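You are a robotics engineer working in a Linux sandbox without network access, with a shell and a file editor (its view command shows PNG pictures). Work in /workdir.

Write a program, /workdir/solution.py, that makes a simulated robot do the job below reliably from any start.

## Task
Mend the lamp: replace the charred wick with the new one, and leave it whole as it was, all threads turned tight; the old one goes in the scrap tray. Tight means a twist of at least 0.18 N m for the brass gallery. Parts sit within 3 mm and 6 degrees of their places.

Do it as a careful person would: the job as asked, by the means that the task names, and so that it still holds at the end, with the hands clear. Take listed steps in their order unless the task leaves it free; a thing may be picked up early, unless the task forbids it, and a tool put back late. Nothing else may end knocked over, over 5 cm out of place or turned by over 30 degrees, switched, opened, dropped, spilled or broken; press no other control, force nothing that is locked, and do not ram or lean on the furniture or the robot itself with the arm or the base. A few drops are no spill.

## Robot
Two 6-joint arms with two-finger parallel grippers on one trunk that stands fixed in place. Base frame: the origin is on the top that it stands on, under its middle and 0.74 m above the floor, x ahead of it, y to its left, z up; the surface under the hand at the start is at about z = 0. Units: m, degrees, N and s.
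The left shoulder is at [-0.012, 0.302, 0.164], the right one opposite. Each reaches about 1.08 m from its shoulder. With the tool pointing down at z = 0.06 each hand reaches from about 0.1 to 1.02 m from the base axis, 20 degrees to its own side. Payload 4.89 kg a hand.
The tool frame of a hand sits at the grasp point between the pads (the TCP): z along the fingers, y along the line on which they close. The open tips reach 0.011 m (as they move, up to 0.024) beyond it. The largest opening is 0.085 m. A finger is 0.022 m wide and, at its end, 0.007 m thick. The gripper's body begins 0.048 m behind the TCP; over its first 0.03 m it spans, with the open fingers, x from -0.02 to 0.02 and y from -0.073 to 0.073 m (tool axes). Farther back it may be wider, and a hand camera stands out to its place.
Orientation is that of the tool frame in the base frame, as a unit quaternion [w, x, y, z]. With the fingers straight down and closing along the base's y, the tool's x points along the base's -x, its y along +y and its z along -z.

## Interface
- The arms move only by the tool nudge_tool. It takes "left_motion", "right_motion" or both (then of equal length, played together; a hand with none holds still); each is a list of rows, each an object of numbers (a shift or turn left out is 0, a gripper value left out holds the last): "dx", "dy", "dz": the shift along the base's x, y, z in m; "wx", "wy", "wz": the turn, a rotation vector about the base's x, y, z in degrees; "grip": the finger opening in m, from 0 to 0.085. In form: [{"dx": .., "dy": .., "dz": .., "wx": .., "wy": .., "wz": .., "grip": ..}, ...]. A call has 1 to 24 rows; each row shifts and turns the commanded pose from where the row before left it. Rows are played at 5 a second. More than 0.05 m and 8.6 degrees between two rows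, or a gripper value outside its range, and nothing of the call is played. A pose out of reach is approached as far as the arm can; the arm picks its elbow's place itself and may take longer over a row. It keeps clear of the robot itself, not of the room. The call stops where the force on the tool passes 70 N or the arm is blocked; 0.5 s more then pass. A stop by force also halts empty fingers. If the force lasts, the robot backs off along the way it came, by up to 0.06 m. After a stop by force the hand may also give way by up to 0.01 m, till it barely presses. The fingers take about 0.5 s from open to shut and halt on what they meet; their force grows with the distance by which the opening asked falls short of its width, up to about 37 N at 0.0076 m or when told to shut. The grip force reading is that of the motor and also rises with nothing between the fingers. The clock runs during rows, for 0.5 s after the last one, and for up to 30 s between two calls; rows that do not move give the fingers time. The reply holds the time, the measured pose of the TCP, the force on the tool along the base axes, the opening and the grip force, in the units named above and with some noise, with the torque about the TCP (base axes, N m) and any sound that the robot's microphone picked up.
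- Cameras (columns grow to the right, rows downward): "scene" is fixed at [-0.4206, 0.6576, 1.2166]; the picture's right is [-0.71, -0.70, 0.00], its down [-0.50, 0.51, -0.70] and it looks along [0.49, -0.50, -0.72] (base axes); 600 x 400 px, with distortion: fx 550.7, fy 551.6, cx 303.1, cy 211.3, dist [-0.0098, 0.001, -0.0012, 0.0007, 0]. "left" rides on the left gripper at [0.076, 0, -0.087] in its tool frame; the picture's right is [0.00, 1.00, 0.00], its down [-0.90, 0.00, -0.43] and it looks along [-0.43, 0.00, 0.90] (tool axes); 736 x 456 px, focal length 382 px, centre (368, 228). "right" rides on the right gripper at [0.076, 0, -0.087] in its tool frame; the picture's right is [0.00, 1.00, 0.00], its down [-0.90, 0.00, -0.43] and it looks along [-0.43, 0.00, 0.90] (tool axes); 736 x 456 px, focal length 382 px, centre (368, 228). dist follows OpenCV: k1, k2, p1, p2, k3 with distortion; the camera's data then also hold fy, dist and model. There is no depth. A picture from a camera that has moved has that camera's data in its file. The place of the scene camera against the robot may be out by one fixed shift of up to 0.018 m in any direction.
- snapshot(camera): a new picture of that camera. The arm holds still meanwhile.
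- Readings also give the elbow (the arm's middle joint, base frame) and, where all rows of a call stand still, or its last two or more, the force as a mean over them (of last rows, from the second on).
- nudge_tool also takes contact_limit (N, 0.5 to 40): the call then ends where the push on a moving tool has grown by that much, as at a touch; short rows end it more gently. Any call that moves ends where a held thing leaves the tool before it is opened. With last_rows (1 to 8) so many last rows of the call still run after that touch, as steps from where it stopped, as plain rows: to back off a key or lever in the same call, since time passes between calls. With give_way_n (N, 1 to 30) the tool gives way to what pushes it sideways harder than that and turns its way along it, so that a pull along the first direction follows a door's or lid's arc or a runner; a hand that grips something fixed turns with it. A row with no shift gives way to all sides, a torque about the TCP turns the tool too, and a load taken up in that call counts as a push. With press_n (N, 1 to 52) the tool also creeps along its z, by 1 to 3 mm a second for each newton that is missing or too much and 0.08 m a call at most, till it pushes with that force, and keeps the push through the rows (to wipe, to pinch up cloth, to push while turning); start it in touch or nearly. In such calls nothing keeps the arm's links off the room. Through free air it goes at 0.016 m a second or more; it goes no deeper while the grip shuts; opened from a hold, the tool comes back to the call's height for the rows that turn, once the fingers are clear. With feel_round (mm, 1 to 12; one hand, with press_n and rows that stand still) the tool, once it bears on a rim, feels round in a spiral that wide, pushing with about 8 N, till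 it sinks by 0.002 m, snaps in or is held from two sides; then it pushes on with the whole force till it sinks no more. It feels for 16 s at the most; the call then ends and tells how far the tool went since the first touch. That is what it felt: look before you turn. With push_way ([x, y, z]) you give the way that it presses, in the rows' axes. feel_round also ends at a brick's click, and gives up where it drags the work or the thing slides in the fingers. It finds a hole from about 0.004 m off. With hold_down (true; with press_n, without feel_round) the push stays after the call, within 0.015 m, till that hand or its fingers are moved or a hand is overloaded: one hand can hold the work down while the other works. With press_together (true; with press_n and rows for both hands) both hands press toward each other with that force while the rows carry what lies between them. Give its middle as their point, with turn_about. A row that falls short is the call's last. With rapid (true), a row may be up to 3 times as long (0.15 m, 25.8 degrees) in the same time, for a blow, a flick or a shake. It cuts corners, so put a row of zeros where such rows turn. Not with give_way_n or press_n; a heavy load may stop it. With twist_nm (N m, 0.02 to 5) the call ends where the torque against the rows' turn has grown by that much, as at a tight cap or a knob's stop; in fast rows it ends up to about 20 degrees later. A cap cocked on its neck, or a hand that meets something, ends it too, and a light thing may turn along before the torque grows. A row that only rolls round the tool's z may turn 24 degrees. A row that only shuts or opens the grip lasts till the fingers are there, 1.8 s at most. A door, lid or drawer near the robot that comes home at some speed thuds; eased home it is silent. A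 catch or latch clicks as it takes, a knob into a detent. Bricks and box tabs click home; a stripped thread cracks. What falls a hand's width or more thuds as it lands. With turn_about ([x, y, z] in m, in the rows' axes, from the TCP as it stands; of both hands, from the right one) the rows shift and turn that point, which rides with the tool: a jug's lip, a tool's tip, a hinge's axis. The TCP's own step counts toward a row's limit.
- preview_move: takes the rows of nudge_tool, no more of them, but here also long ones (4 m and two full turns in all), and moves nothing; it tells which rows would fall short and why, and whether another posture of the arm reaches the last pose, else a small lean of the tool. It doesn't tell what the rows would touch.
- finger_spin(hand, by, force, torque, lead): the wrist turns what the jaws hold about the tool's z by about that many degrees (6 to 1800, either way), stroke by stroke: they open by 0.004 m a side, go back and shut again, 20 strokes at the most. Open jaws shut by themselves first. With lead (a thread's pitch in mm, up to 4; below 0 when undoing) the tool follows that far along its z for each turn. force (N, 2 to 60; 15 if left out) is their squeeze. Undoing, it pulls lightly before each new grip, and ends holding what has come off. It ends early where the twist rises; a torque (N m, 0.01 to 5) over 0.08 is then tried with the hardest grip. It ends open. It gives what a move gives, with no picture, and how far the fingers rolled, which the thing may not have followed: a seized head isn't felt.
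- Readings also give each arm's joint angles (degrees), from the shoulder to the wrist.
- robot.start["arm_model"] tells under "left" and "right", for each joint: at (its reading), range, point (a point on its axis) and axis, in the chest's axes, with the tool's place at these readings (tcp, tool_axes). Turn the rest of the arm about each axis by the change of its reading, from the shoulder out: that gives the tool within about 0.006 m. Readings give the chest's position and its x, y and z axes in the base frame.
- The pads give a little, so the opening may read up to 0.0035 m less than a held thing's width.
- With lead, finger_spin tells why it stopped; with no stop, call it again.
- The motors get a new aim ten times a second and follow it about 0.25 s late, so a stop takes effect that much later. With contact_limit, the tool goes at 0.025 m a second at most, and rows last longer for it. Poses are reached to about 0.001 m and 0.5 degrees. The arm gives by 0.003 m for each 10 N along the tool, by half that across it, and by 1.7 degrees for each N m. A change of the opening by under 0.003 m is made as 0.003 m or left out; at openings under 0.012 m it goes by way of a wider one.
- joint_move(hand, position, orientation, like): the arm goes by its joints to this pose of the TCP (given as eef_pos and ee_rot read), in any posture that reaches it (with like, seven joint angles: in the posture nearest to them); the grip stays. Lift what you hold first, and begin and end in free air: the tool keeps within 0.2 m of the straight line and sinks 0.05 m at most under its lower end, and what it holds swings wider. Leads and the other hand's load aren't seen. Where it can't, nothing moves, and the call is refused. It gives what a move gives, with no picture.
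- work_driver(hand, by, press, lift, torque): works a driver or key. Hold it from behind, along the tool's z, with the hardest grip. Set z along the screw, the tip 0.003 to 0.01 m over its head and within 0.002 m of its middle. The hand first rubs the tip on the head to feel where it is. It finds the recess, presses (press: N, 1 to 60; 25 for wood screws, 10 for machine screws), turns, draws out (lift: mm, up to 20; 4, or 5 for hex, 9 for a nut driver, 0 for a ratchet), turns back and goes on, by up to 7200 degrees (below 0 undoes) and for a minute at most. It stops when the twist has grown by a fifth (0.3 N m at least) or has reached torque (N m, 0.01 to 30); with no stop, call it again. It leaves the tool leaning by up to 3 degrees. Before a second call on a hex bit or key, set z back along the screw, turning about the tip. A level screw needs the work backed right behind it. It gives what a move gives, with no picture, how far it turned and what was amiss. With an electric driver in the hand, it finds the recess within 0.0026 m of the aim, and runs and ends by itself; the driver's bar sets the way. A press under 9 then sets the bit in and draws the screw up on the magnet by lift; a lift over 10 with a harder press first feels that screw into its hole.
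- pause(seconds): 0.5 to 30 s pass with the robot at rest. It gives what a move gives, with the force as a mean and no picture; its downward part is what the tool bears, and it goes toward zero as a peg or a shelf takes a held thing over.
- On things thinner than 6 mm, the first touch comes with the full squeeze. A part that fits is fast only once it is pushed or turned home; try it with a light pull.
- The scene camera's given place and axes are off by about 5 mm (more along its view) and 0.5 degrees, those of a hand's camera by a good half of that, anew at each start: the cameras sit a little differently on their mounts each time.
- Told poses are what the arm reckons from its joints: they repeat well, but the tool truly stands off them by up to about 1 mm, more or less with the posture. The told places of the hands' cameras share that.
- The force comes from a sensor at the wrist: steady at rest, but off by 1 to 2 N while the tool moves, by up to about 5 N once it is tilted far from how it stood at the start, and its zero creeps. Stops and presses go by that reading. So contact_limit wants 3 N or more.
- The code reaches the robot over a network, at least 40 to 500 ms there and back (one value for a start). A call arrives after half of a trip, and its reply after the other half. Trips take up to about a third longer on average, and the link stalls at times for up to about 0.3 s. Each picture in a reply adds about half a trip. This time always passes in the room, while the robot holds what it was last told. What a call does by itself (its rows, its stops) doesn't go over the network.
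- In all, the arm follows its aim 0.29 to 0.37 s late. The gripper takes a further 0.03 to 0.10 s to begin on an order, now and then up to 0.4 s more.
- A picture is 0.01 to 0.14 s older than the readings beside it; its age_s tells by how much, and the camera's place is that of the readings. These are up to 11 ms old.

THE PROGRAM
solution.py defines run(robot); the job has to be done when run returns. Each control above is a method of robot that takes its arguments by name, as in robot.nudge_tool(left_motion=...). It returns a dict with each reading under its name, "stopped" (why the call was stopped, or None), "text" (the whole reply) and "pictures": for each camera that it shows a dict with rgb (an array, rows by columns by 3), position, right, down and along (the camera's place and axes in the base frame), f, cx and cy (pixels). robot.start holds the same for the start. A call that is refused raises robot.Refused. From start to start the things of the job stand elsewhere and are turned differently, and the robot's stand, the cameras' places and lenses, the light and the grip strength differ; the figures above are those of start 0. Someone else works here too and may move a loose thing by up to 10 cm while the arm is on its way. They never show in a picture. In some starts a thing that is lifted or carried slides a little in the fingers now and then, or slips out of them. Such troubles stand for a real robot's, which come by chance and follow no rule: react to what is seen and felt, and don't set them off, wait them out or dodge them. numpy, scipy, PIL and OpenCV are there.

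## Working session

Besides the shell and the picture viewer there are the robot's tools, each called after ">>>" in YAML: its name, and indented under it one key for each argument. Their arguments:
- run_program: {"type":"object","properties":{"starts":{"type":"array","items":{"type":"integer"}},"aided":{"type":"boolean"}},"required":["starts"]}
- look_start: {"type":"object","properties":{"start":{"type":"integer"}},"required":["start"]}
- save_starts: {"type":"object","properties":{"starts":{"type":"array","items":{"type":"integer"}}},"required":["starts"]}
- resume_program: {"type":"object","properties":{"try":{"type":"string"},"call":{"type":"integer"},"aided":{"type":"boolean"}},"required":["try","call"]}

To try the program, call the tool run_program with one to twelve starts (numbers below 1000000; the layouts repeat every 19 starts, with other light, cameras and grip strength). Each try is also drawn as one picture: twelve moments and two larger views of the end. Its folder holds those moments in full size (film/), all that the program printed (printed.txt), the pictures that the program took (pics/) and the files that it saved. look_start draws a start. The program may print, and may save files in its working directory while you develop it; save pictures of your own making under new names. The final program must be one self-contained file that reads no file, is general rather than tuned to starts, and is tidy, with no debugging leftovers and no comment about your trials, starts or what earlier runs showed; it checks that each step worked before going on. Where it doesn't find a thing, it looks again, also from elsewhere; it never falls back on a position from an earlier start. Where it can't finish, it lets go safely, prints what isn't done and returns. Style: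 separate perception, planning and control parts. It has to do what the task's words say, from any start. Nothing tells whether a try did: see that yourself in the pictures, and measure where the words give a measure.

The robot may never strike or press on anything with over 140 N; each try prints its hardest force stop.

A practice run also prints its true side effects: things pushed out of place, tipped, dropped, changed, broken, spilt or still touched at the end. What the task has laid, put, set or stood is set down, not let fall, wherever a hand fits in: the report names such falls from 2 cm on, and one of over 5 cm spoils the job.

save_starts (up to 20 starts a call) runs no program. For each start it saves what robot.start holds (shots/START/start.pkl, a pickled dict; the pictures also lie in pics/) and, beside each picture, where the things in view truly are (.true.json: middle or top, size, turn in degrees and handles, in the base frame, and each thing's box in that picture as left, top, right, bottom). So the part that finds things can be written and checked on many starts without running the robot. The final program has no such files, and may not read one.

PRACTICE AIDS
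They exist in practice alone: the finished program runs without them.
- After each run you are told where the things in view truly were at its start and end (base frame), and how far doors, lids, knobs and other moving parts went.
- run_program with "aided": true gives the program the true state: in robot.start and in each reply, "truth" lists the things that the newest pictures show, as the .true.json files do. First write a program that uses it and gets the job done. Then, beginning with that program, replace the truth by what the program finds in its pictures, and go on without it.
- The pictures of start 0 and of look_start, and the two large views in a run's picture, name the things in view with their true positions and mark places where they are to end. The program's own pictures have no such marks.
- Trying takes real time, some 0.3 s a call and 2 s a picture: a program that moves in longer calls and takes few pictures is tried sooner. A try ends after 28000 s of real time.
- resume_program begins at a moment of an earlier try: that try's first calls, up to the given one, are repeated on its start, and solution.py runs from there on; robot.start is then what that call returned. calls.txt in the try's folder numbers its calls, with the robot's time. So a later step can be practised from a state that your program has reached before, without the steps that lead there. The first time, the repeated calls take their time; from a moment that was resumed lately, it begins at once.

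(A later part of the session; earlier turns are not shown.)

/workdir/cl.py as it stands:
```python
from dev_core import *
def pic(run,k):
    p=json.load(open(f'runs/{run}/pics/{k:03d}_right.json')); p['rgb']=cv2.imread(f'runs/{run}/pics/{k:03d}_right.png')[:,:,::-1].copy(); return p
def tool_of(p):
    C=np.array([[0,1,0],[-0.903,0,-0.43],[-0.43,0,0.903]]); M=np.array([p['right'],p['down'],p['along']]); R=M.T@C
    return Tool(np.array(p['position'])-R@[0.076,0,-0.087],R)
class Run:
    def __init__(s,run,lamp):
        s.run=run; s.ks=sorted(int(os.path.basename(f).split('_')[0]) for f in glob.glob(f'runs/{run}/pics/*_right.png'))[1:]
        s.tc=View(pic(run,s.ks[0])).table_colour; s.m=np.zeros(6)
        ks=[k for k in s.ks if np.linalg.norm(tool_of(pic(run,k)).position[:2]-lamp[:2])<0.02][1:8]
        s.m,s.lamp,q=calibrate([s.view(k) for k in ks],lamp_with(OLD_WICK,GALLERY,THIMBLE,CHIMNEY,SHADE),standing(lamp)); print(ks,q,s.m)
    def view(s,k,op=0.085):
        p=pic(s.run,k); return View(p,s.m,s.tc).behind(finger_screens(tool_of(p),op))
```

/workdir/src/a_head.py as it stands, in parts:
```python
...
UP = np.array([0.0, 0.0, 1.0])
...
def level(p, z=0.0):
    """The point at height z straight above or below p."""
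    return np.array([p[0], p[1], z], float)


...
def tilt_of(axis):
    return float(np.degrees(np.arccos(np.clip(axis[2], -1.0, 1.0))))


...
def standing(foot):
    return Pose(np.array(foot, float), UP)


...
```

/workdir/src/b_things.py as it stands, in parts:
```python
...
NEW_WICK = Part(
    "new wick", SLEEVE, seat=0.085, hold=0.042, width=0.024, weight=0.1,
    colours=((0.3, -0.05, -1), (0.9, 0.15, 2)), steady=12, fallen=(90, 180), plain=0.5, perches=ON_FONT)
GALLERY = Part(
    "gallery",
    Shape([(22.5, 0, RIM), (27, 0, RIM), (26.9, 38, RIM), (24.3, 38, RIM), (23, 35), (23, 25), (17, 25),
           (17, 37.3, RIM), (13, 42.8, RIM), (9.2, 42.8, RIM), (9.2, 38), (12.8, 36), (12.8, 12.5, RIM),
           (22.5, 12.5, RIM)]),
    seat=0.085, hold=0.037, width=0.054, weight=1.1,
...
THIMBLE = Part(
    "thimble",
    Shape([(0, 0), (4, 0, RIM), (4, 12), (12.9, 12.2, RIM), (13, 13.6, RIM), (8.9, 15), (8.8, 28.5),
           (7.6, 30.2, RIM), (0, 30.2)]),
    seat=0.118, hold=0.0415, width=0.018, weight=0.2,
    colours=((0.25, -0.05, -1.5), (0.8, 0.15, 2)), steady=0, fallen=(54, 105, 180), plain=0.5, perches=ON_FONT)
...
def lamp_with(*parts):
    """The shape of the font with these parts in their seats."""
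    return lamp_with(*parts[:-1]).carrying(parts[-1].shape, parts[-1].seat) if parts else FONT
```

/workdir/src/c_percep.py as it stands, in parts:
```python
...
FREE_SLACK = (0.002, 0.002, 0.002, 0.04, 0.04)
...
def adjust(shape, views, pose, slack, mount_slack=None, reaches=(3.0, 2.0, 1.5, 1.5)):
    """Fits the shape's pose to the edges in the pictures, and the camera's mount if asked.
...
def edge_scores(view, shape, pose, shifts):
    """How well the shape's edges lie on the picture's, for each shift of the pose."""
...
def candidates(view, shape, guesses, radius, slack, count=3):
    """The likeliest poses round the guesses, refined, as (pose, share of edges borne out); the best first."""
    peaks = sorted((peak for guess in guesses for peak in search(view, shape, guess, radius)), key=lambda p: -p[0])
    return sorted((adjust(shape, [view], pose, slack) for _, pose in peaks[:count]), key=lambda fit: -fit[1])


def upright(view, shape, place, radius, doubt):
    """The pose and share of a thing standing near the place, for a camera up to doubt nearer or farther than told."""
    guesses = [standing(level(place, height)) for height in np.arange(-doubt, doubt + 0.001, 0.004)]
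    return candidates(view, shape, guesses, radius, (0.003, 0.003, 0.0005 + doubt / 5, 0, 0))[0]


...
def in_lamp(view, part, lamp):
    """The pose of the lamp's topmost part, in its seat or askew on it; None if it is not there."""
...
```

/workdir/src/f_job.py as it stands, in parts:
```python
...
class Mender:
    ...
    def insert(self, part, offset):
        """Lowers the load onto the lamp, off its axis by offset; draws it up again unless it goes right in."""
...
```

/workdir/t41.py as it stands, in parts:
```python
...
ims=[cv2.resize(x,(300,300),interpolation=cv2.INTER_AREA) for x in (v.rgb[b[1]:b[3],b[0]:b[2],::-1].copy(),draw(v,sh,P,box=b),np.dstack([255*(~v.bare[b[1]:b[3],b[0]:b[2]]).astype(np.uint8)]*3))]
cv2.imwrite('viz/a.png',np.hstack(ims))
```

```bash
cd /workdir && cat src/b_things.py && grep -n "def is_seated" -A14 src/d_plan.py && grep -n "def in_lamp" -A28 src/c_percep.py && grep -n "def in_fingers" -A32 src/c_percep.py
```

```text
# ---------------------------------------------------------------------------
# The things
# ---------------------------------------------------------------------------

class Shape:
    """A solid of revolution that stands on z = 0.

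    An outline runs anticlockwise round a cut through the solid, as corners
    (radius, height) in millimetres. A corner with a third value is a rim that
    shows as a line in pictures. Glass outlines hide nothing behind them.
    """
    CELL = 0.00025

    def __init__(self, *outlines, glass=()):
        self.outlines, self.glass = list(outlines), list(glass)
        loops = [np.array([c[:2] for c in o]) / 1000.0 for o in self.outlines + self.glass]
        self.corners = np.vstack(loops)
        self.sides = np.vstack([np.roll(o, -1, axis=0) - o for o in loops])
        self.sides_before = np.vstack([o - np.roll(o, 1, axis=0) for o in loops])
        self.rims = np.array([len(c) > 2 for o in self.outlines + self.glass for c in o])
        self.radius, self.height = self.corners.max(axis=0)
        self.outer = cv2.convexHull(self.corners.astype(np.float32))[:, 0]
        solid = np.zeros((int(self.height / self.CELL) + 4, int(self.radius / self.CELL) + 4), np.uint8)
        for loop in loops[:len(self.outlines)]:
            cv2.fillPoly(solid, [np.round(loop / self.CELL).astype(np.int32)], 1)
        self.solid = cv2.erode(solid, np.ones((3, 3), np.uint8)).astype(bool)

    def carrying(self, other, height):
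        """This shape with another one standing on its axis at the given height."""
        def raised(outlines):
            return [[(c[0], c[1] + 1000.0 * height) + c[2:] for c in o] for o in outlines]
        return Shape(*self.outlines, *raised(other.outlines), glass=self.glass + raised(other.glass))

    def edges(self, eye, spacing):
        """Points and directions of the rims and contours that show from the eye."""
        points, directions = [], []
        reach, facing = np.hypot(eye[0], eye[1]), np.arctan2(eye[1], eye[0])
        for (r, z), side, before, rim in zip(self.corners, self.sides, self.sides_before, self.rims):
            if r > 0:
                a = np.linspace(0, 2 * np.pi, int(np.clip(2 * np.pi * r / spacing, 24, 144)), endpoint=False)
                front = [s[1] * (reach * np.cos(a) - r) - s[0] * (eye[2] - z) > 0 for s in (side, before)]
                a = a[(front[0] | front[1]) if rim else (front[0] ^ front[1])] + facing
                points.append(np.c_[r * np.cos(a), r * np.sin(a), np.full(len(a), z)])
                directions.append(np.c_[-np.sin(a), np.cos(a), np.zeros(len(a))])
            count = int(np.linalg.norm(side) / spacing)
            if count and side[1] > 1e-6:
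                cosine = (r + side[0] / side[1] * (eye[2] - z)) / max(reach, 1e-6)
                along = (np.arange(count)[:, None] + 0.5) / count * side + (r, z)
                for a in facing + np.arccos(cosine) * np.array([-1, 1]) if abs(cosine) < 1 else ():
                    spin = np.array([[np.cos(a), np.sin(a), 0.0], UP])
                    points.append(along @ spin)
                    directions.append(np.tile(unit(side) @ spin, (count, 1)))
        points, directions = np.vstack(points), np.vstack(directions)
        shown = ~self.hides(points, eye)
        return points[shown], directions[shown]

    def hides(self, points, eye):
        """Whether the solid lies between each point and the eye."""
        steps = np.arange(0.001, np.hypot(2 * self.radius, self.height), 0.0012, dtype=np.float32)
        rays = unit(eye - points).astype(np.float32)
        way = points.astype(np.float32)[:, None] + rays[:, None] * steps[:, None]
        rows = np.clip(way[..., 2] / self.CELL + 0.5, -1, self.solid.shape[0] - 1)
        columns = np.minimum(np.hypot(way[..., 0], way[..., 1]) / self.CELL + 0.5, self.solid.shape[1] - 1)
        return self.solid[np.floor(rows).astype(int), columns.astype(int)].any(axis=1)

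    def rings(self, pose, corners=None):
        """For each corner of the outline a ring of points round the solid in this pose."""
        corners = self.corners if corners is None else corners
        points = np.stack([corners[:, :1] * heading(a) + corners[:, 1:] * UP for a in range(0, 360, 30)], axis=1)
        return pose.foot + points @ tipped(pose.axis).T

    def hull(self, pose, margin=0.0):
        """Points that span the solid in this pose, with a margin all round."""
        grown = self.outer + margin * np.sign(self.outer - (0.0, self.height / 2))
        return self.rings(pose, grown).reshape(-1, 3)

    def resting(self, place, tilt=0.0, yaw=0.0):
        """The pose on a level floor, with its middle over the place and its top tilted towards yaw."""
        sine, cosine = np.sin(np.radians(tilt)), np.cos(np.radians(tilt))
        aside = sine * heading(yaw)
        rise = (self.outer @ (abs(sine), -cosine)).max()
        return Pose(place - aside * self.height / 2 + rise * UP, aside + cosine * UP)

    def distance(self, pose, points):
        """How far each point is from the solid's surface."""
        height = (points - pose.foot) @ pose.axis
        radius = np.linalg.norm(points - pose.foot - height[:, None] * pose.axis, axis=1)
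        offset = np.c_[radius, height][:, None] - self.corners
        share = np.clip((offset * self.sides).sum(axis=2) / (self.sides ** 2).sum(axis=1), 0, 1)
        return np.linalg.norm(offset - share[..., None] * self.sides, axis=2).min(axis=1)


@dataclass(frozen=True, eq=False)
class Part:
    """A part of the lamp that comes off."""
    name: str
    shape: Shape
    seat: float     # height of its foot in the lamp
    hold: float     # height of the hand's grasp point over its foot
    width: float    # its width between the fingers
    weight: float   # in newtons
    colours: tuple  # least and greatest warmth, greenness and lightness, against the table's
    steady: float   # a tilt from which it safely rights itself
    fallen: tuple   # the tilts at which it rests when it has fallen over
    plain: float    # the least share of its edges that a picture must show
    perches: tuple  # how it may lodge on the lamp: its middle's radius, its lowest height, its tilt outwards

    @property
    def lying(self):
        """The tilts at which it rests on its side."""
        return [tilt for tilt in self.fallen if tilt < 180]

    @property
    def foot_width(self):
        return 2 * self.shape.corners[self.shape.corners[:, 1] == 0, 0].max()

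    def width_in(self, pose):
        """Its width where the fingers take it in this pose; upturned, that is at its foot."""
        return self.foot_width if tilt_of(pose.axis) > 150 else self.width


RIM = "rim"
FONT = Shape(
    [(0, 0), (59.5, 0), (59.5, 4), (20, 22), (20, 30), (46, 38), (58, 52), (58, 64), (49.3, 77.7), (34, 85),
     (22, 88, RIM), (21.9, 96.8, RIM), (14.3, 96.8, RIM), (14.3, 85), (8, 85), (8, 128.5), (6.5, 130),
     (4.6, 128.3, RIM), (4.6, 100), (0, 100)],
    [(65, 111.8, RIM), (77.7, 111.8), (77.7, 122.5, RIM), (74.9, 122.7, RIM), (73, 119), (73, 115),
     (64.8, 114.8, RIM)])
SLEEVE = Shape([(8.4, 0), (12, 0, RIM), (12, 7.2, RIM), (12, 36, RIM), (8.4, 36, RIM)])

ON_FONT = tuple((radius, height, tilt) for radius, height in ((0.005, 0.097), (0.039, 0.097), (0.043, 0.085))
                for tilt in range(-170, 171, 10))
IN_GALLERY = tuple((0.001 * tilt, 0.11, tilt) for tilt in range(0, 25, 3))
ON_RING = tuple((0.0006 * tilt, 0.115 - 0.0007 * tilt, -tilt) for tilt in range(0, 22, 3))
ON_CHIMNEY = tuple((0.003, 0.172 - 0.001 * abs(tilt), tilt) for tilt in range(-42, 43, 6))

OLD_WICK = Part(
    "charred wick", SLEEVE, seat=0.085, hold=0.042, width=0.024, weight=0.1,
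    colours=((0.25, -0.1, -4), (1.2, 0.2, 2)), steady=12, fallen=(90,), plain=0.4, perches=ON_FONT)
NEW_WICK = Part(
    "new wick", SLEEVE, seat=0.085, hold=0.042, width=0.024, weight=0.1,
    colours=((0.3, -0.05, -1), (0.9, 0.15, 2)), steady=12, fallen=(90, 180), plain=0.5, perches=ON_FONT)
GALLERY = Part(
    "gallery",
    Shape([(22.5, 0, RIM), (27, 0, RIM), (26.9, 38, RIM), (24.3, 38, RIM), (23, 35), (23, 25), (17, 25),
           (17, 37.3, RIM), (13, 42.8, RIM), (9.2, 42.8, RIM), (9.2, 38), (12.8, 36), (12.8, 12.5, RIM),
           (22.5, 12.5, RIM)]),
    seat=0.085, hold=0.037, width=0.054, weight=1.1,
    colours=((0.8, 0.05, -4), (4, 0.8, 2)), steady=12, fallen=(90, 180), plain=0.45, perches=ON_FONT)
THIMBLE = Part(
    "thimble",
    Shape([(0, 0), (4, 0, RIM), (4, 12), (12.9, 12.2, RIM), (13, 13.6, RIM), (8.9, 15), (8.8, 28.5),
           (7.6, 30.2, RIM), (0, 30.2)]),
    seat=0.118, hold=0.0415, width=0.018, weight=0.2,
    colours=((0.25, -0.05, -1.5), (0.8, 0.15, 2)), steady=0, fallen=(54, 105, 180), plain=0.5, perches=ON_FONT)
CHIMNEY = Part(
    "chimney",
    Shape(glass=[[(19, 0), (21, 0), (22, 14), (27, 28), (28.4, 40), (24.7, 54), (19.3, 72),
                  (19.4, 135, RIM), (16.2, 135, RIM), (16.2, 72), (25, 40)]]),
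    seat=0.110, hold=0.115, width=0.0385, weight=1.2,
    colours=((0.08, -0.02, -0.6), (0.45, 0.1, 0.8)), steady=0, fallen=(95.4,), plain=0.38, perches=IN_GALLERY)
SHADE = Part(
    "shade",
    Shape([(68, 0), (72, 0, RIM), (71.6, 12.3), (66.8, 28), (57.3, 44.2), (44, 58), (27.8, 72.5),
           (28, 88, RIM), (23.8, 88, RIM), (24.3, 73, RIM), (41, 56), (54, 42), (63, 27)]),
    seat=0.115, hold=0.093, width=0.056, weight=2.8,
    colours=((-1, 0.18, -3), (0.5, 2, 2)), steady=0, fallen=(126,), plain=0.53, perches=ON_RING + ON_CHIMNEY)

PITCH, THREAD_TURN = 0.002, 1080.0  # the gallery's thread
THREAD_RISE = PITCH * THREAD_TURN / 360
TRAY_SIZE, TRAY_HEIGHT, TRAY_FLOOR = (0.13, 0.10), 0.025, 0.004
LEAFLET_SIZE, LEAFLET_TOP = (0.42, 0.193), (0.056, 0.265)  # the top edge lies behind the middle


@lru_cache(maxsize=None)
def lamp_with(*parts):
    """The shape of the font with these parts in their seats."""
    return lamp_with(*parts[:-1]).carrying(parts[-1].shape, parts[-1].seat) if parts else FONT
222:    def is_seated(self, part, pose):
223-        return np.linalg.norm(pose.foot - level(self.lamp.foot, part.seat)) < 0.0027 and tilt_of(pose.axis) < 5
224-
225-    def is_lodged(self, part):
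226-        """Whether this loose part rests on the lamp rather than on the table."""
227-        return part.shape.hull(self.loose[part])[:, 2].min() > 0.05
228-
229-    def is_behind_lamp(self, part, eye):
230-        """Whether the lamp hides much of this loose part from the eye."""
231-        points = part.shape.hull(self.loose[part])
232-        return self.lamp_shape.hides(points - self.lamp.foot, eye - self.lamp.foot).mean() > 0.3
233-
234-    def neighbours(self, part):
235-        """The parked parts that stand close to this loose one, the nearest first."""
236-        middle = self.loose[part].at(part.shape.height / 2)[None]
223:def in_lamp(view, part, lamp):
224-    """The pose of the lamp's topmost part, in its seat or askew on it; None if it is not there."""
225-    seat = standing(level(lamp.foot, part.seat))
226-    rises = np.arange(0, 0.0141, 0.0005)[:, None] * UP
227-    risen = standing(seat.foot + rises[edge_scores(view, part.shape, seat, rises).argmax()])
228-    fits = [adjust(part.shape, [view], pose, (0.0007, 0.0007, 0.001, 0.02, 0.02)) for pose in (seat, risen)]
229-    fits.append(candidates(view, part.shape, [standing(seat.foot + 0.004 * UP)], 0.012, FREE_SLACK)[0])
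230-    pose, share = fits[np.argmax([fit[1] - handicap for fit, handicap in zip(fits, (0.0, 0.05, 0.15))])]
231-    too_warm = colour_of(view, part.shape, pose)[0] > part.colours[1][0] + 0.25  # the brass below shows instead
232-    return pose if share > part.plain and not too_warm else None
233-
234-
235-def best_in_all(views, shape, guesses, shifts):
236-    """The guess, shifted and refined, that fits all the views together best, as (pose, share)."""
237-    scores = np.array([sum(edge_scores(view, shape, guess, shifts) for view in views) for guess in guesses])
238-    fits = [adjust(shape, views, Pose(guesses[k].foot + shifts[scores[k].argmax()], guesses[k].axis), FREE_SLACK)
239-            for k in np.argsort(-scores.max(axis=1))[:8]]
240-    return max(fits, key=lambda fit: fit[1])
241-
242-
243-def lodged(views, part, lamp):
244-    """The pose of a part that has fallen onto the lamp and lodged there; None if the views show none."""
245-    guesses = [part.shape.resting(level(lamp.foot + radius * heading(azimuth), height), tilt, azimuth)
246-               for radius, height, tilt in part.perches for azimuth in range(0, 360, 8)]
247-    pose, share = best_in_all(views, part.shape, guesses, 0.002 * np.array(list(product(range(-2, 3), repeat=3))))
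248-    return pose if share > part.plain and any(has_hue(view, part, pose) for view in views) else None
249-
250-
251-def fallen_pose(views, part, place):
201:def in_fingers(view, tool, shape, held):
202-    """How a thing sits between the fingers, in the tool's frame, and the share of edges borne out.
203-
204-    held is how it sat before. Its weight may have drawn it straight down; a knock may also have
205-    shifted it sideways between the flat pads, or swung it about the closing line.
206-    """
207-    def best_shift(pose, shifts):
208-        scores = edge_scores(view, shape, pose, shifts)
209-        return scores.max(), Pose(pose.foot + shifts[scores.argmax()], pose.axis)
210-
211-    before = tool.to_base(held)
212-    drops = np.arange(-0.006, shape.height / 2, 0.0005)[:, None] * -UP
213-    drawn = adjust(shape, [view], best_shift(before, drops)[1], (0.0005, 0.0005, 0.002, 0.015, 0.015))
214-    shifts = np.vstack([drops[::2] + x * tool.rotation[:, 0] for x in np.arange(-0.008, 0.0081, 0.0005)])
215-    pads = tool.backed(-0.012).position
216-    swings = [turn(angle * tool.rotation[:, 1]) for angle in range(-20, 21, 5)]
217-    guesses = [best_shift(Pose(pads + swing @ (before.foot - pads), swing @ before.axis), shifts) for swing in swings]
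218-    knocked = adjust(shape, [view], max(guesses, key=lambda guess: guess[0])[1], FREE_SLACK)
219-    pose, share = knocked if knocked[1] > drawn[1] + 0.2 else drawn
220-    return tool.to_tool(pose), share
221-
222-
223-def in_lamp(view, part, lamp):
224-    """The pose of the lamp's topmost part, in its seat or askew on it; None if it is not there."""
225-    seat = standing(level(lamp.foot, part.seat))
226-    rises = np.arange(0, 0.0141, 0.0005)[:, None] * UP
227-    risen = standing(seat.foot + rises[edge_scores(view, part.shape, seat, rises).argmax()])
228-    fits = [adjust(part.shape, [view], pose, (0.0007, 0.0007, 0.001, 0.02, 0.02)) for pose in (seat, risen)]
229-    fits.append(candidates(view, part.shape, [standing(seat.foot + 0.004 * UP)], 0.012, FREE_SLACK)[0])
230-    pose, share = fits[np.argmax([fit[1] - handicap for fit, handicap in zip(fits, (0.0, 0.05, 0.15))])]
231-    too_warm = colour_of(view, part.shape, pose)[0] > part.colours[1][0] + 0.25  # the brass below shows instead
232-    return pose if share > part.plain and not too_warm else None
233-
```

```bash
cd /workdir && cat > t264.py <<'E'
from cl import *
r=Run('057_start264',np.array([0.15,0.1,0.0]))
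shape=lamp_with(NEW_WICK,GALLERY,THIMBLE)
for k in (379,385,497,503,523):
    v=r.view(k)
    lp,sh=upright(v,shape,r.lamp.foot,0.025,0.0)
    lamp=standing(level(lp.foot))
    p=in_lamp(v,THIMBLE,lamp)
    print(k,lamp.foot.round(4),round(sh,2),None if p is None else ((p.foot-lamp.foot).round(4),p.axis.round(3),round(tilt_of(p.axis),1)))
ims=[]
for k in (379,497,523,369,395,488,514):
    im=cv2.imread(f'runs/057_start264/pics/{k:03d}_right.png')
    c=im[150:330,290:450] if k in(379,497,523) else im[190:370,290:450]
    c=cv2.resize(c,None,fx=2.4,fy=2.4,interpolation=cv2.INTER_CUBIC); cv2.putText(c,str(k),(5,20),0,0.7,(0,255,255),2); ims.append(c)
ims.insert(3,0*ims[0])
cv2.imwrite('viz/a.png',np.vstack([np.hstack(ims[:4]),np.hstack(ims[4:])]))
E
python t264.py
```

```text
[32, 34, 37, 39, 42, 44, 47] 0.6215204094370241 [ 0.    0.    0.   -0.56  0.17  0.1 ]
379 [0.15 0.1  0.  ] 0.76 (array([ 0.  , -0.  ,  0.12]), array([-0.,  0.,  1.]), 0.2)
385 [0.15 0.1  0.  ] 0.76 (array([ 0.  , -0.  ,  0.12]), array([-0.01, -0.  ,  1.  ]), 0.4)
497 [0.15 0.1  0.  ] 0.78 (array([ 0.  , -0.  ,  0.12]), array([0., 0., 1.]), 0.1)
503 [0.15 0.1  0.  ] 0.78 (array([-0.  , -0.  ,  0.12]), array([-0.01, -0.  ,  1.  ]), 0.3)
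523 [0.15 0.1  0.  ] 0.76 (array([-0.  , -0.  ,  0.12]), array([-0.  , -0.01,  1.  ]), 0.4)
```

View /workdir/viz/a.png

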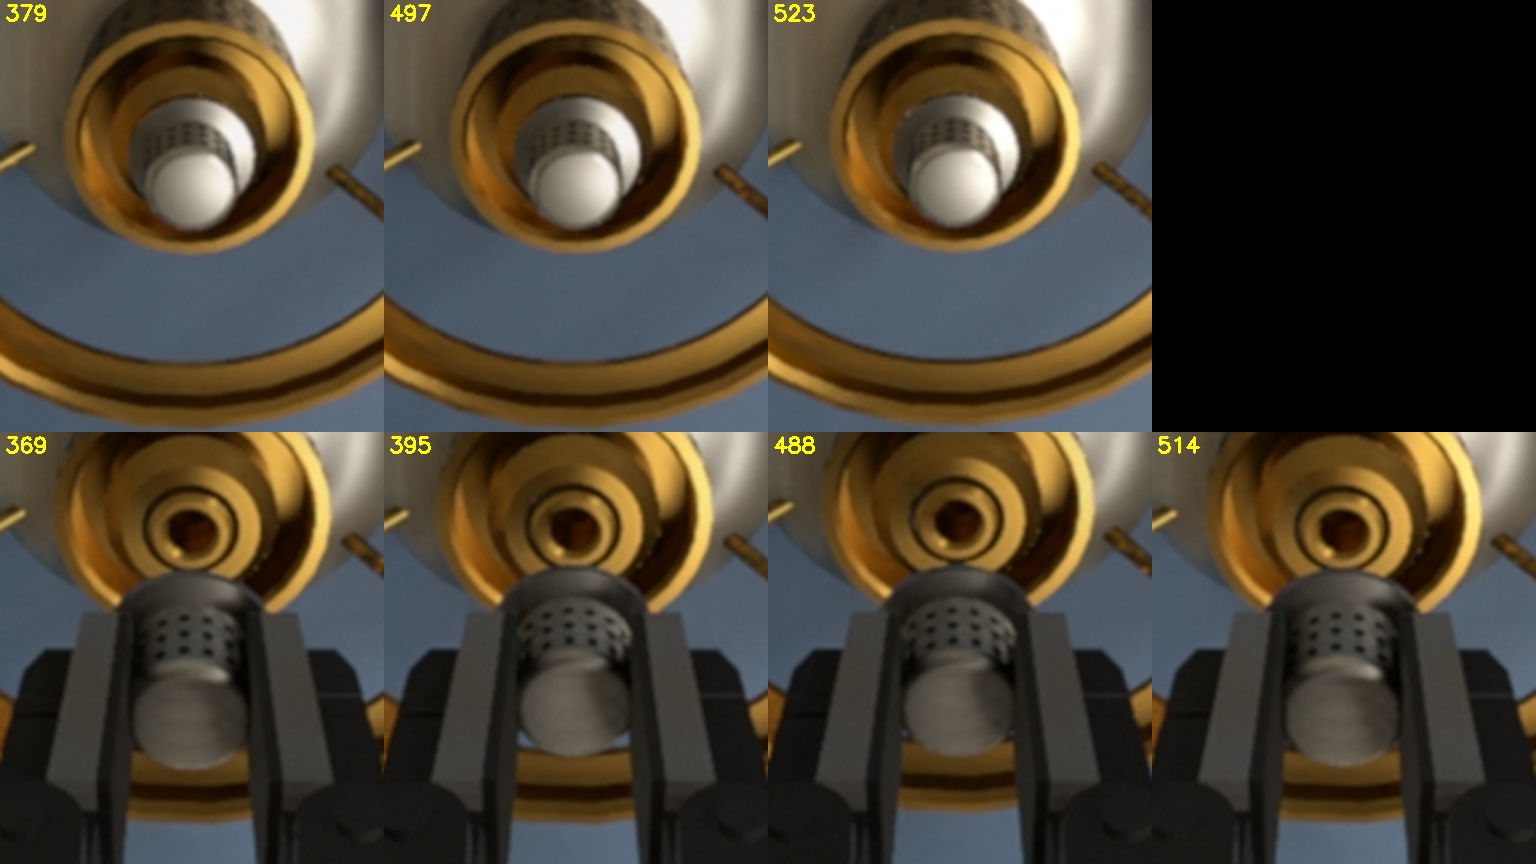

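```bash
cd /workdir && cat > t264.py <<'E'
from cl import *
np.set_printoptions(precision=2,suppress=True)
r=Run('057_start264',np.array([0.15,0.1,0.0]))
shape=lamp_with(NEW_WICK,GALLERY,THIMBLE)
part=THIMBLE
for k in r.ks:
    if k in (379,385,497,503,523) or 100<k<135:
        v=r.view(k)
        t=tool_of(pic(r.run,k))
        if np.linalg.norm(t.position[:2]-r.lamp.foot[:2])>0.01: continue
        lp,sh=upright(v,shape,r.lamp.foot,0.025,0.0)
        lamp=standing(level(lp.foot))
        seat = standing(level(lamp.foot, part.seat))
        rises = np.arange(0, 0.0141, 0.0005)[:, None] * UP
        es=edge_scores(v, part.shape, seat, rises)
        risen = standing(seat.foot + rises[es.argmax()])
        fits = [adjust(part.shape, [v], pose, (0.0007, 0.0007, 0.001, 0.02, 0.02)) for pose in (seat, risen)]
        fits.append(candidates(v, part.shape, [standing(seat.foot + 0.004 * UP)], 0.012, FREE_SLACK)[0])
        print(k,t.position*1000,lamp.foot*1000,round(sh,2),es.argmax())
        for p,s in fits: print('    ',(p.foot-seat.foot)*1000,round(tilt_of(p.axis),1),round(s,2))
for k in r.ks:
    if 360<=k<=523: print(k,tool_of(pic(r.run,k)).position*1000)
E
python t264.py
```

```text
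[32, 34, 37, 39, 42, 44, 47] 0.6215204094370241 [ 0.    0.    0.   -0.56  0.17  0.1 ]
109 [150.33 100.15 219.22] [150.37 100.55   0.  ] 0.77 0
     [-0.25 -0.26  0.24] 0.4 0.76
     [-0.25 -0.26  0.24] 0.4 0.76
     [ 0.61 -1.49  4.16] 0.4 0.83
133 [150.63 100.46 182.35] [150.26 100.49   0.  ] 0.72 0
     [ 0.25  0.12 -0.05] 0.2 0.31
     [ 0.25  0.12 -0.05] 0.2 0.31
     [  7.29 -10.94   4.02] 0.9 0.61
379 [150.13  98.72 219.51] [149.52  99.16   0.  ] 0.76 0
     [-0.17 -0.3   0.16] 0.4 0.62
     [-0.17 -0.3   0.16] 0.4 0.62
     [ 0.65 -2.08  4.36] 0.2 0.87
385 [150.11  98.78 219.54] [149.6   99.32   0.  ] 0.76 0
     [-0.24 -0.26  0.14] 0.3 0.6
     [-0.24 -0.26  0.14] 0.3 0.6
     [ 0.58 -1.98  4.15] 0.4 0.82
497 [150.01  98.76 219.04] [149.67  99.19   0.  ] 0.78 0
     [-0.1 -0.3  0.1] 0.2 0.62
     [-0.1 -0.3  0.1] 0.2 0.62
     [ 0.71 -2.05  4.17] 0.1 0.82
503 [150.01  98.76 219.14] [149.68  99.19   0.  ] 0.78 0
     [-0.17 -0.35  0.12] 0.3 0.69
     [-0.17 -0.35  0.12] 0.3 0.69
     [ 0.66 -2.05  4.23] 0.2 0.8
523 [150.13  98.35 219.94] [149.85  99.12   0.  ] 0.76 0
     [-0.26 -0.51  0.01] 0.4 0.73
     [-0.26 -0.51  0.01] 0.4 0.73
     [ 0.93 -1.91  3.89] 0.4 0.81
360 [149.98  98.76 198.22]
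363 [149.87 100.25 169.11]
369 [149.85  98.44 198.17]
379 [150.13  98.72 219.51]
385 [150.11  98.78 219.54]
395 [149.28  99.13 198.6 ]
398 [149.95  98.97 174.66]
405 [149.82  98.76 201.38]
408 [149.44  98.85 174.84]
414 [150.1   98.89 201.  ]
417 [150.28  98.26 173.54]
423 [149.91  98.78 201.25]
426 [150.29  99.03 174.72]
432 [149.98  98.76 201.65]
435 [149.13  98.77 174.62]
442 [149.89  98.88 201.15]
445 [150.17  98.07 173.56]
451 [149.76  98.78 201.53]
454 [149.06 100.02 175.77]
460 [150.12  98.86 201.14]
463 [149.34  98.03 174.01]
469 [149.67  98.91 200.52]
473 [150.63  99.3  175.2 ]
479 [149.67  99.12 201.52]
482 [149.49  99.23 174.74]
488 [149.44  99.21 201.51]
497 [150.01  98.76 219.04]
503 [150.01  98.76 219.14]
514 [149.78  98.62 198.72]
523 [150.13  98.35 219.94]
```

```bash
cd /workdir && sed -n 1,200p src/c_percep.py; nproc; ls runs | sed 's/_start.*//' | uniq -c | tail -16
```

```text
# ---------------------------------------------------------------------------
# Perception
# ---------------------------------------------------------------------------

MOUNT_DOUBT = 0.012  # how far a hand's camera may be from its told place
STANDING_SLACK = (0.003, 0.003, 0.0005, 0, 0)
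FREE_SLACK = (0.002, 0.002, 0.002, 0.04, 0.04)


class View:
    """A picture with its camera, and what is drawn from it: edges and colours."""

    def __init__(self, picture, mount=np.zeros(6), table_colour=None):
        self.rgb = picture["rgb"]
        self.told_axes = np.array([picture[k] for k in ("right", "down", "along")], float)
        self.told_eye = np.array(picture["position"], float)
        self.focal = float(picture["f"])
        self.centre = np.array([picture["cx"], picture["cy"]], float) - 0.5
        self.mount_at(mount)
        self.open = np.ones(self.rgb.shape[:2], np.uint8)
        self.open[[0, -1]] = self.open[:, [0, -1]] = 0
        light = cv2.GaussianBlur(np.log(self.rgb.astype(np.float32) + 20.0), (0, 0), 0.7)
        self.slopes = [cv2.Scharr(light, cv2.CV_32F, *order, scale=1 / 32) for order in ((1, 0), (0, 1))]
        self.grain = self._grain()
        red, green, blue = cv2.split(np.log(cv2.GaussianBlur(self.rgb.astype(np.float32), (0, 0), 1.0) + 4.0))
        colours = np.dstack([red - blue, green - (red + blue) / 2, (red + green + blue) / 3])
        self.table_colour = self._table_colour(colours) if table_colour is None else table_colour
        self.colours = colours - self.table_colour
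        self.bare = (self.colours[..., 0] < 0.17) & (np.abs(self.colours[..., 1]) < 0.06)

    def _grain(self):
        """For each pixel the doubled angle of the edge there, of length one if it is clear."""
        x, y = self.slopes
        parts = np.dstack([(x * x - y * y).sum(2), (2 * x * y).sum(2), (x * x + y * y).sum(2)])
        parts /= parts[..., 2:] + 6.0 * np.percentile(parts[::4, ::4, 2], 35) + 1e-6
        return cv2.GaussianBlur(parts[..., :2], (0, 0), 1.0)

    def _table_colour(self, colours):
        """The colour of the blue table top, which fills much of an overview."""
        pixels = colours[self.open > 0]
        pixels = pixels[pixels[:, 1] < 0.15]
        return np.median(pixels[pixels[:, 0] < np.percentile(pixels[:, 0], 8) + 0.15], axis=0)

    def covered_by(self, points):
        """The pixels of the body that these points span."""
        return cv2.fillConvexPoly(np.zeros_like(self.open), cv2.convexHull(self.project(points).astype(np.int32)), 1)

    def behind(self, bodies):
        """This view without what the bodies hide; each is given by points that span it."""
        view = copy.copy(self)
        for points in bodies:
            view.open = view.open & ~self.covered_by(points)
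        return view

    def into_tray(self, tray):
        """This view without the tray's walls, and with its empty floor made to look like bare table."""
        view, inner = self.behind([tray.box(TRAY_HEIGHT, 0.004)]), tray.box(TRAY_HEIGHT, -0.006)
        floor = self.open & self.covered_by(inner[::2] + TRAY_FLOOR * UP) & self.covered_by(inner[1::2])
        if floor.any():
            warmth = self.colours[..., 0]
            empty = (floor > 0) & (warmth < np.percentile(warmth[floor > 0], 30) + 0.08)
            view.open, view.bare, view.colours = view.open | floor, self.bare | empty, self.colours * ~empty[..., None]
        return view

    def mount_at(self, mount):
        """Corrects the told camera by a shift and a turn, both in its own axes."""
        self.mount = mount
        self.eye = self.told_eye + mount[:3] @ self.told_axes
        self.axes = turn(mount[3:]) @ self.told_axes

    def project(self, points):
        local = (points - self.eye) @ self.axes.T
        return local[..., :2] / np.maximum(local[..., 2:], 1e-3) * self.focal + self.centre

    def index(self, pixels):
        """Rows and columns of the nearest pixels; those outside fall on the border."""
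        rows, columns = self.open.shape
        return (np.clip(pixels[..., 1] + 0.5, 0, rows - 1).astype(int),
                np.clip(pixels[..., 0] + 0.5, 0, columns - 1).astype(int))

    def on_level(self, pixel, height):
        """Where the ray of a pixel meets a level plane."""
        ray = np.r_[(pixel - self.centre) / self.focal, 1.0] @ self.axes
        return self.eye + ray * (height - self.eye[2]) / min(ray[2], -1e-3)

    def outline(self, shape, pose, pixels_apart=2.5):
        """The shape's edges in this picture: points in its own frame, and pixel normals."""
        frame = tipped(pose.axis)
        spacing = pixels_apart * np.linalg.norm(self.eye - pose.at(shape.height / 2)) / self.focal
        points, directions = shape.edges((self.eye - pose.foot) @ frame, spacing)
        world = pose.foot + points @ frame.T
        along = unit(self.project(world + 1e-4 * directions @ frame.T) - self.project(world) + 1e-9)
        return points, np.c_[-along[:, 1], along[:, 0]]

    def nearest_edges(self, pixels, normals, reach):
        """Per pixel the best edge along its normal: how far off it is, and how clear."""
        steps = np.arange(-reach - 0.25, reach + 0.3, 0.25)
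        line = (pixels[:, None] + normals[:, None] * steps[:, None]).astype(np.float32)
        x, y = (cv2.remap(s, line[..., 0], line[..., 1], cv2.INTER_CUBIC) for s in self.slopes)
        nx, ny = normals[:, 0, None, None], normals[:, 1, None, None]
        across, along = np.linalg.norm(x * nx + y * ny, axis=2), np.linalg.norm(y * nx - x * ny, axis=2)
        peak = (across[:, 1:-1] >= across[:, :-2]) & (across[:, 1:-1] > across[:, 2:])
        merit = np.sqrt(across[:, 1:-1]) * peak * np.exp(-0.5 * (steps[1:-1] / reach) ** 2)
        each, best = np.arange(len(pixels)), merit.argmax(axis=1) + 1
        low, top, high = (across[each, best + k] for k in (-1, 0, 1))
        off = steps[best] + 0.125 * np.clip((high - low) / (2 * top - low - high + 1e-9), -1, 1)
        clear = (top ** 2 - along[each, best] ** 2) / (top ** 2 + along[each, best] ** 2 + 0.012 ** 2)
        return off, np.maximum(clear, 0) * (merit.max(axis=1) > 0) * self.open[self.index(pixels)]


def adjust(shape, views, pose, slack, mount_slack=None, reaches=(3.0, 2.0, 1.5, 1.5)):
    """Fits the shape's pose to the edges in the pictures, and the camera's mount if asked.

    slack holds how far each of the five values of Pose.moved may be off. Returns
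    the pose and the share of the shape's edges that the pictures bear out.
    """
    slack = np.r_[slack, [] if mount_slack is None else mount_slack]
    free = np.flatnonzero(slack)
    change = np.zeros(len(slack))
    mount = views[0].mount

    def pixels(values, outlines):
        moved = pose.moved(values)
        for view in views if mount_slack is not None else ():
            view.mount_at(mount + values[5:])
        frame = tipped(moved.axis)
        return [view.project(moved.foot + points @ frame.T) for view, (points, _) in zip(views, outlines)]

    for reach in reaches:
        outlines = [view.outline(shape, pose.moved(change)) for view in views]
        normals = np.vstack([n for _, n in outlines])
        here = pixels(change, outlines)
        off, clear = np.hstack([view.nearest_edges(p, n, reach) for view, p, (_, n) in zip(views, here, outlines)])
        slopes = np.column_stack([
            ((np.vstack(pixels(change + 0.01 * slack[k] * np.eye(len(slack))[k], outlines))
              - np.vstack(here)) * normals).sum(axis=1) * 100 for k in free])
        step = np.zeros(len(free))
        for _ in range(6):
            weight = 0.3 * clear ** 2 / (1 + ((off - slopes @ step) / (0.35 * reach)) ** 2) ** 2
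            step = np.linalg.solve(slopes.T @ (slopes * weight[:, None]) + np.eye(len(free)),
                                   slopes.T @ (weight * off) - change[free] / slack[free])
        change[free] += step * slack[free]
    shown = np.hstack([view.open[view.index(p)] for view, p in zip(views, pixels(change, outlines))])
    borne_out = (clear > 0.6) & (np.abs(off - slopes @ step) < 1.0)
    return pose.moved(change), borne_out.sum() / max(shown.sum(), 0.6 * len(shown), 1)


def edge_scores(view, shape, pose, shifts):
    """How well the shape's edges lie on the picture's, for each shift of the pose."""
    points, normals = view.outline(shape, pose.moved(np.r_[shifts.mean(axis=0), 0, 0]))
    keep = slice(None, None, 1 + len(points) // 160)
    world = (pose.foot + points[keep] @ tipped(pose.axis).T).astype(np.float32)
    nx, ny = normals[keep].T
    where = view.index(view.project(world + shifts[:, None].astype(np.float32)))
    found, shown = view.grain[where], view.open[where]
    agreement = (found[..., 0] * (nx * nx - ny * ny) + found[..., 1] * (2 * nx * ny)) * shown
    return agreement.sum(axis=1) / np.maximum(shown.sum(axis=1), 0.6 * len(world) + 1)


def search(view, shape, pose, radius):
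    """The level shifts of the pose, up to radius, that fit the picture best, as (score, pose)."""
    step = 2.0 * np.linalg.norm(view.eye - pose.at(shape.height)) / view.focal
    ticks = step * np.arange(-int(radius / step), int(radius / step) + 1)
    scores = np.zeros((len(ticks), len(ticks)), np.float32)
    blocks = np.array_split(np.arange(len(ticks)), 1 + len(ticks) // 40)
    for rows in blocks:
        for columns in blocks:
            x, y = np.meshgrid(ticks[rows], ticks[columns], indexing="ij")
            shifts = np.c_[x.ravel(), y.ravel(), np.zeros(x.size)]
            scores[np.ix_(rows, columns)] = edge_scores(view, shape, pose, shifts).reshape(x.shape)
    peaks = np.argwhere(scores == cv2.dilate(scores, np.ones((5, 5), np.uint8)))
    peaks = peaks[np.argsort(-scores[tuple(peaks.T)])]
    return [(scores[i, j], pose.moved(np.array([ticks[i], ticks[j], 0, 0, 0]))) for i, j in peaks[:3]]


def candidates(view, shape, guesses, radius, slack, count=3):
    """The likeliest poses round the guesses, refined, as (pose, share of edges borne out); the best first."""
    peaks = sorted((peak for guess in guesses for peak in search(view, shape, guess, radius)), key=lambda p: -p[0])
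    return sorted((adjust(shape, [view], pose, slack) for _, pose in peaks[:count]), key=lambda fit: -fit[1])


def upright(view, shape, place, radius, doubt):
    """The pose and share of a thing standing near the place, for a camera up to doubt nearer or farther than told."""
    guesses = [standing(level(place, height)) for height in np.arange(-doubt, doubt + 0.001, 0.004)]
    return candidates(view, shape, guesses, radius, (0.003, 0.003, 0.0005 + doubt / 5, 0, 0))[0]


def calibrate(views, shape, guess):
    """The hand camera's true mount, from pictures of one thing taken all round it."""
    seen = [upright(view, shape, guess.foot, 0.015, MOUNT_DOUBT)[0].foot for view in views]
    rows = np.vstack([np.c_[np.eye(3)[:, :2], -view.told_axes.T] for view in views])
    solution = np.linalg.lstsq(rows, np.hstack(seen), rcond=None)[0]
    for view in views:
        view.mount_at(view.mount + np.r_[solution[2:], 0, 0, 0])
    pose, share = adjust(shape, views, standing(level(solution)), (0.002, 0.002, 0, 0, 0),
                         (0.003, 0.003, 0.003, 0.4, 0.4, 0.4), (4.0, 3.0, 2.0, 1.5, 1.5))
    return views[0].mount, pose, share


2
      1 042
      1 043
     12 044
      6 045
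      2 046
      8 047
      4 048
      6 049
      4 050
      6 051
      1 052
     12 053
     12 054
      4 055
      4 056
     12 057
```

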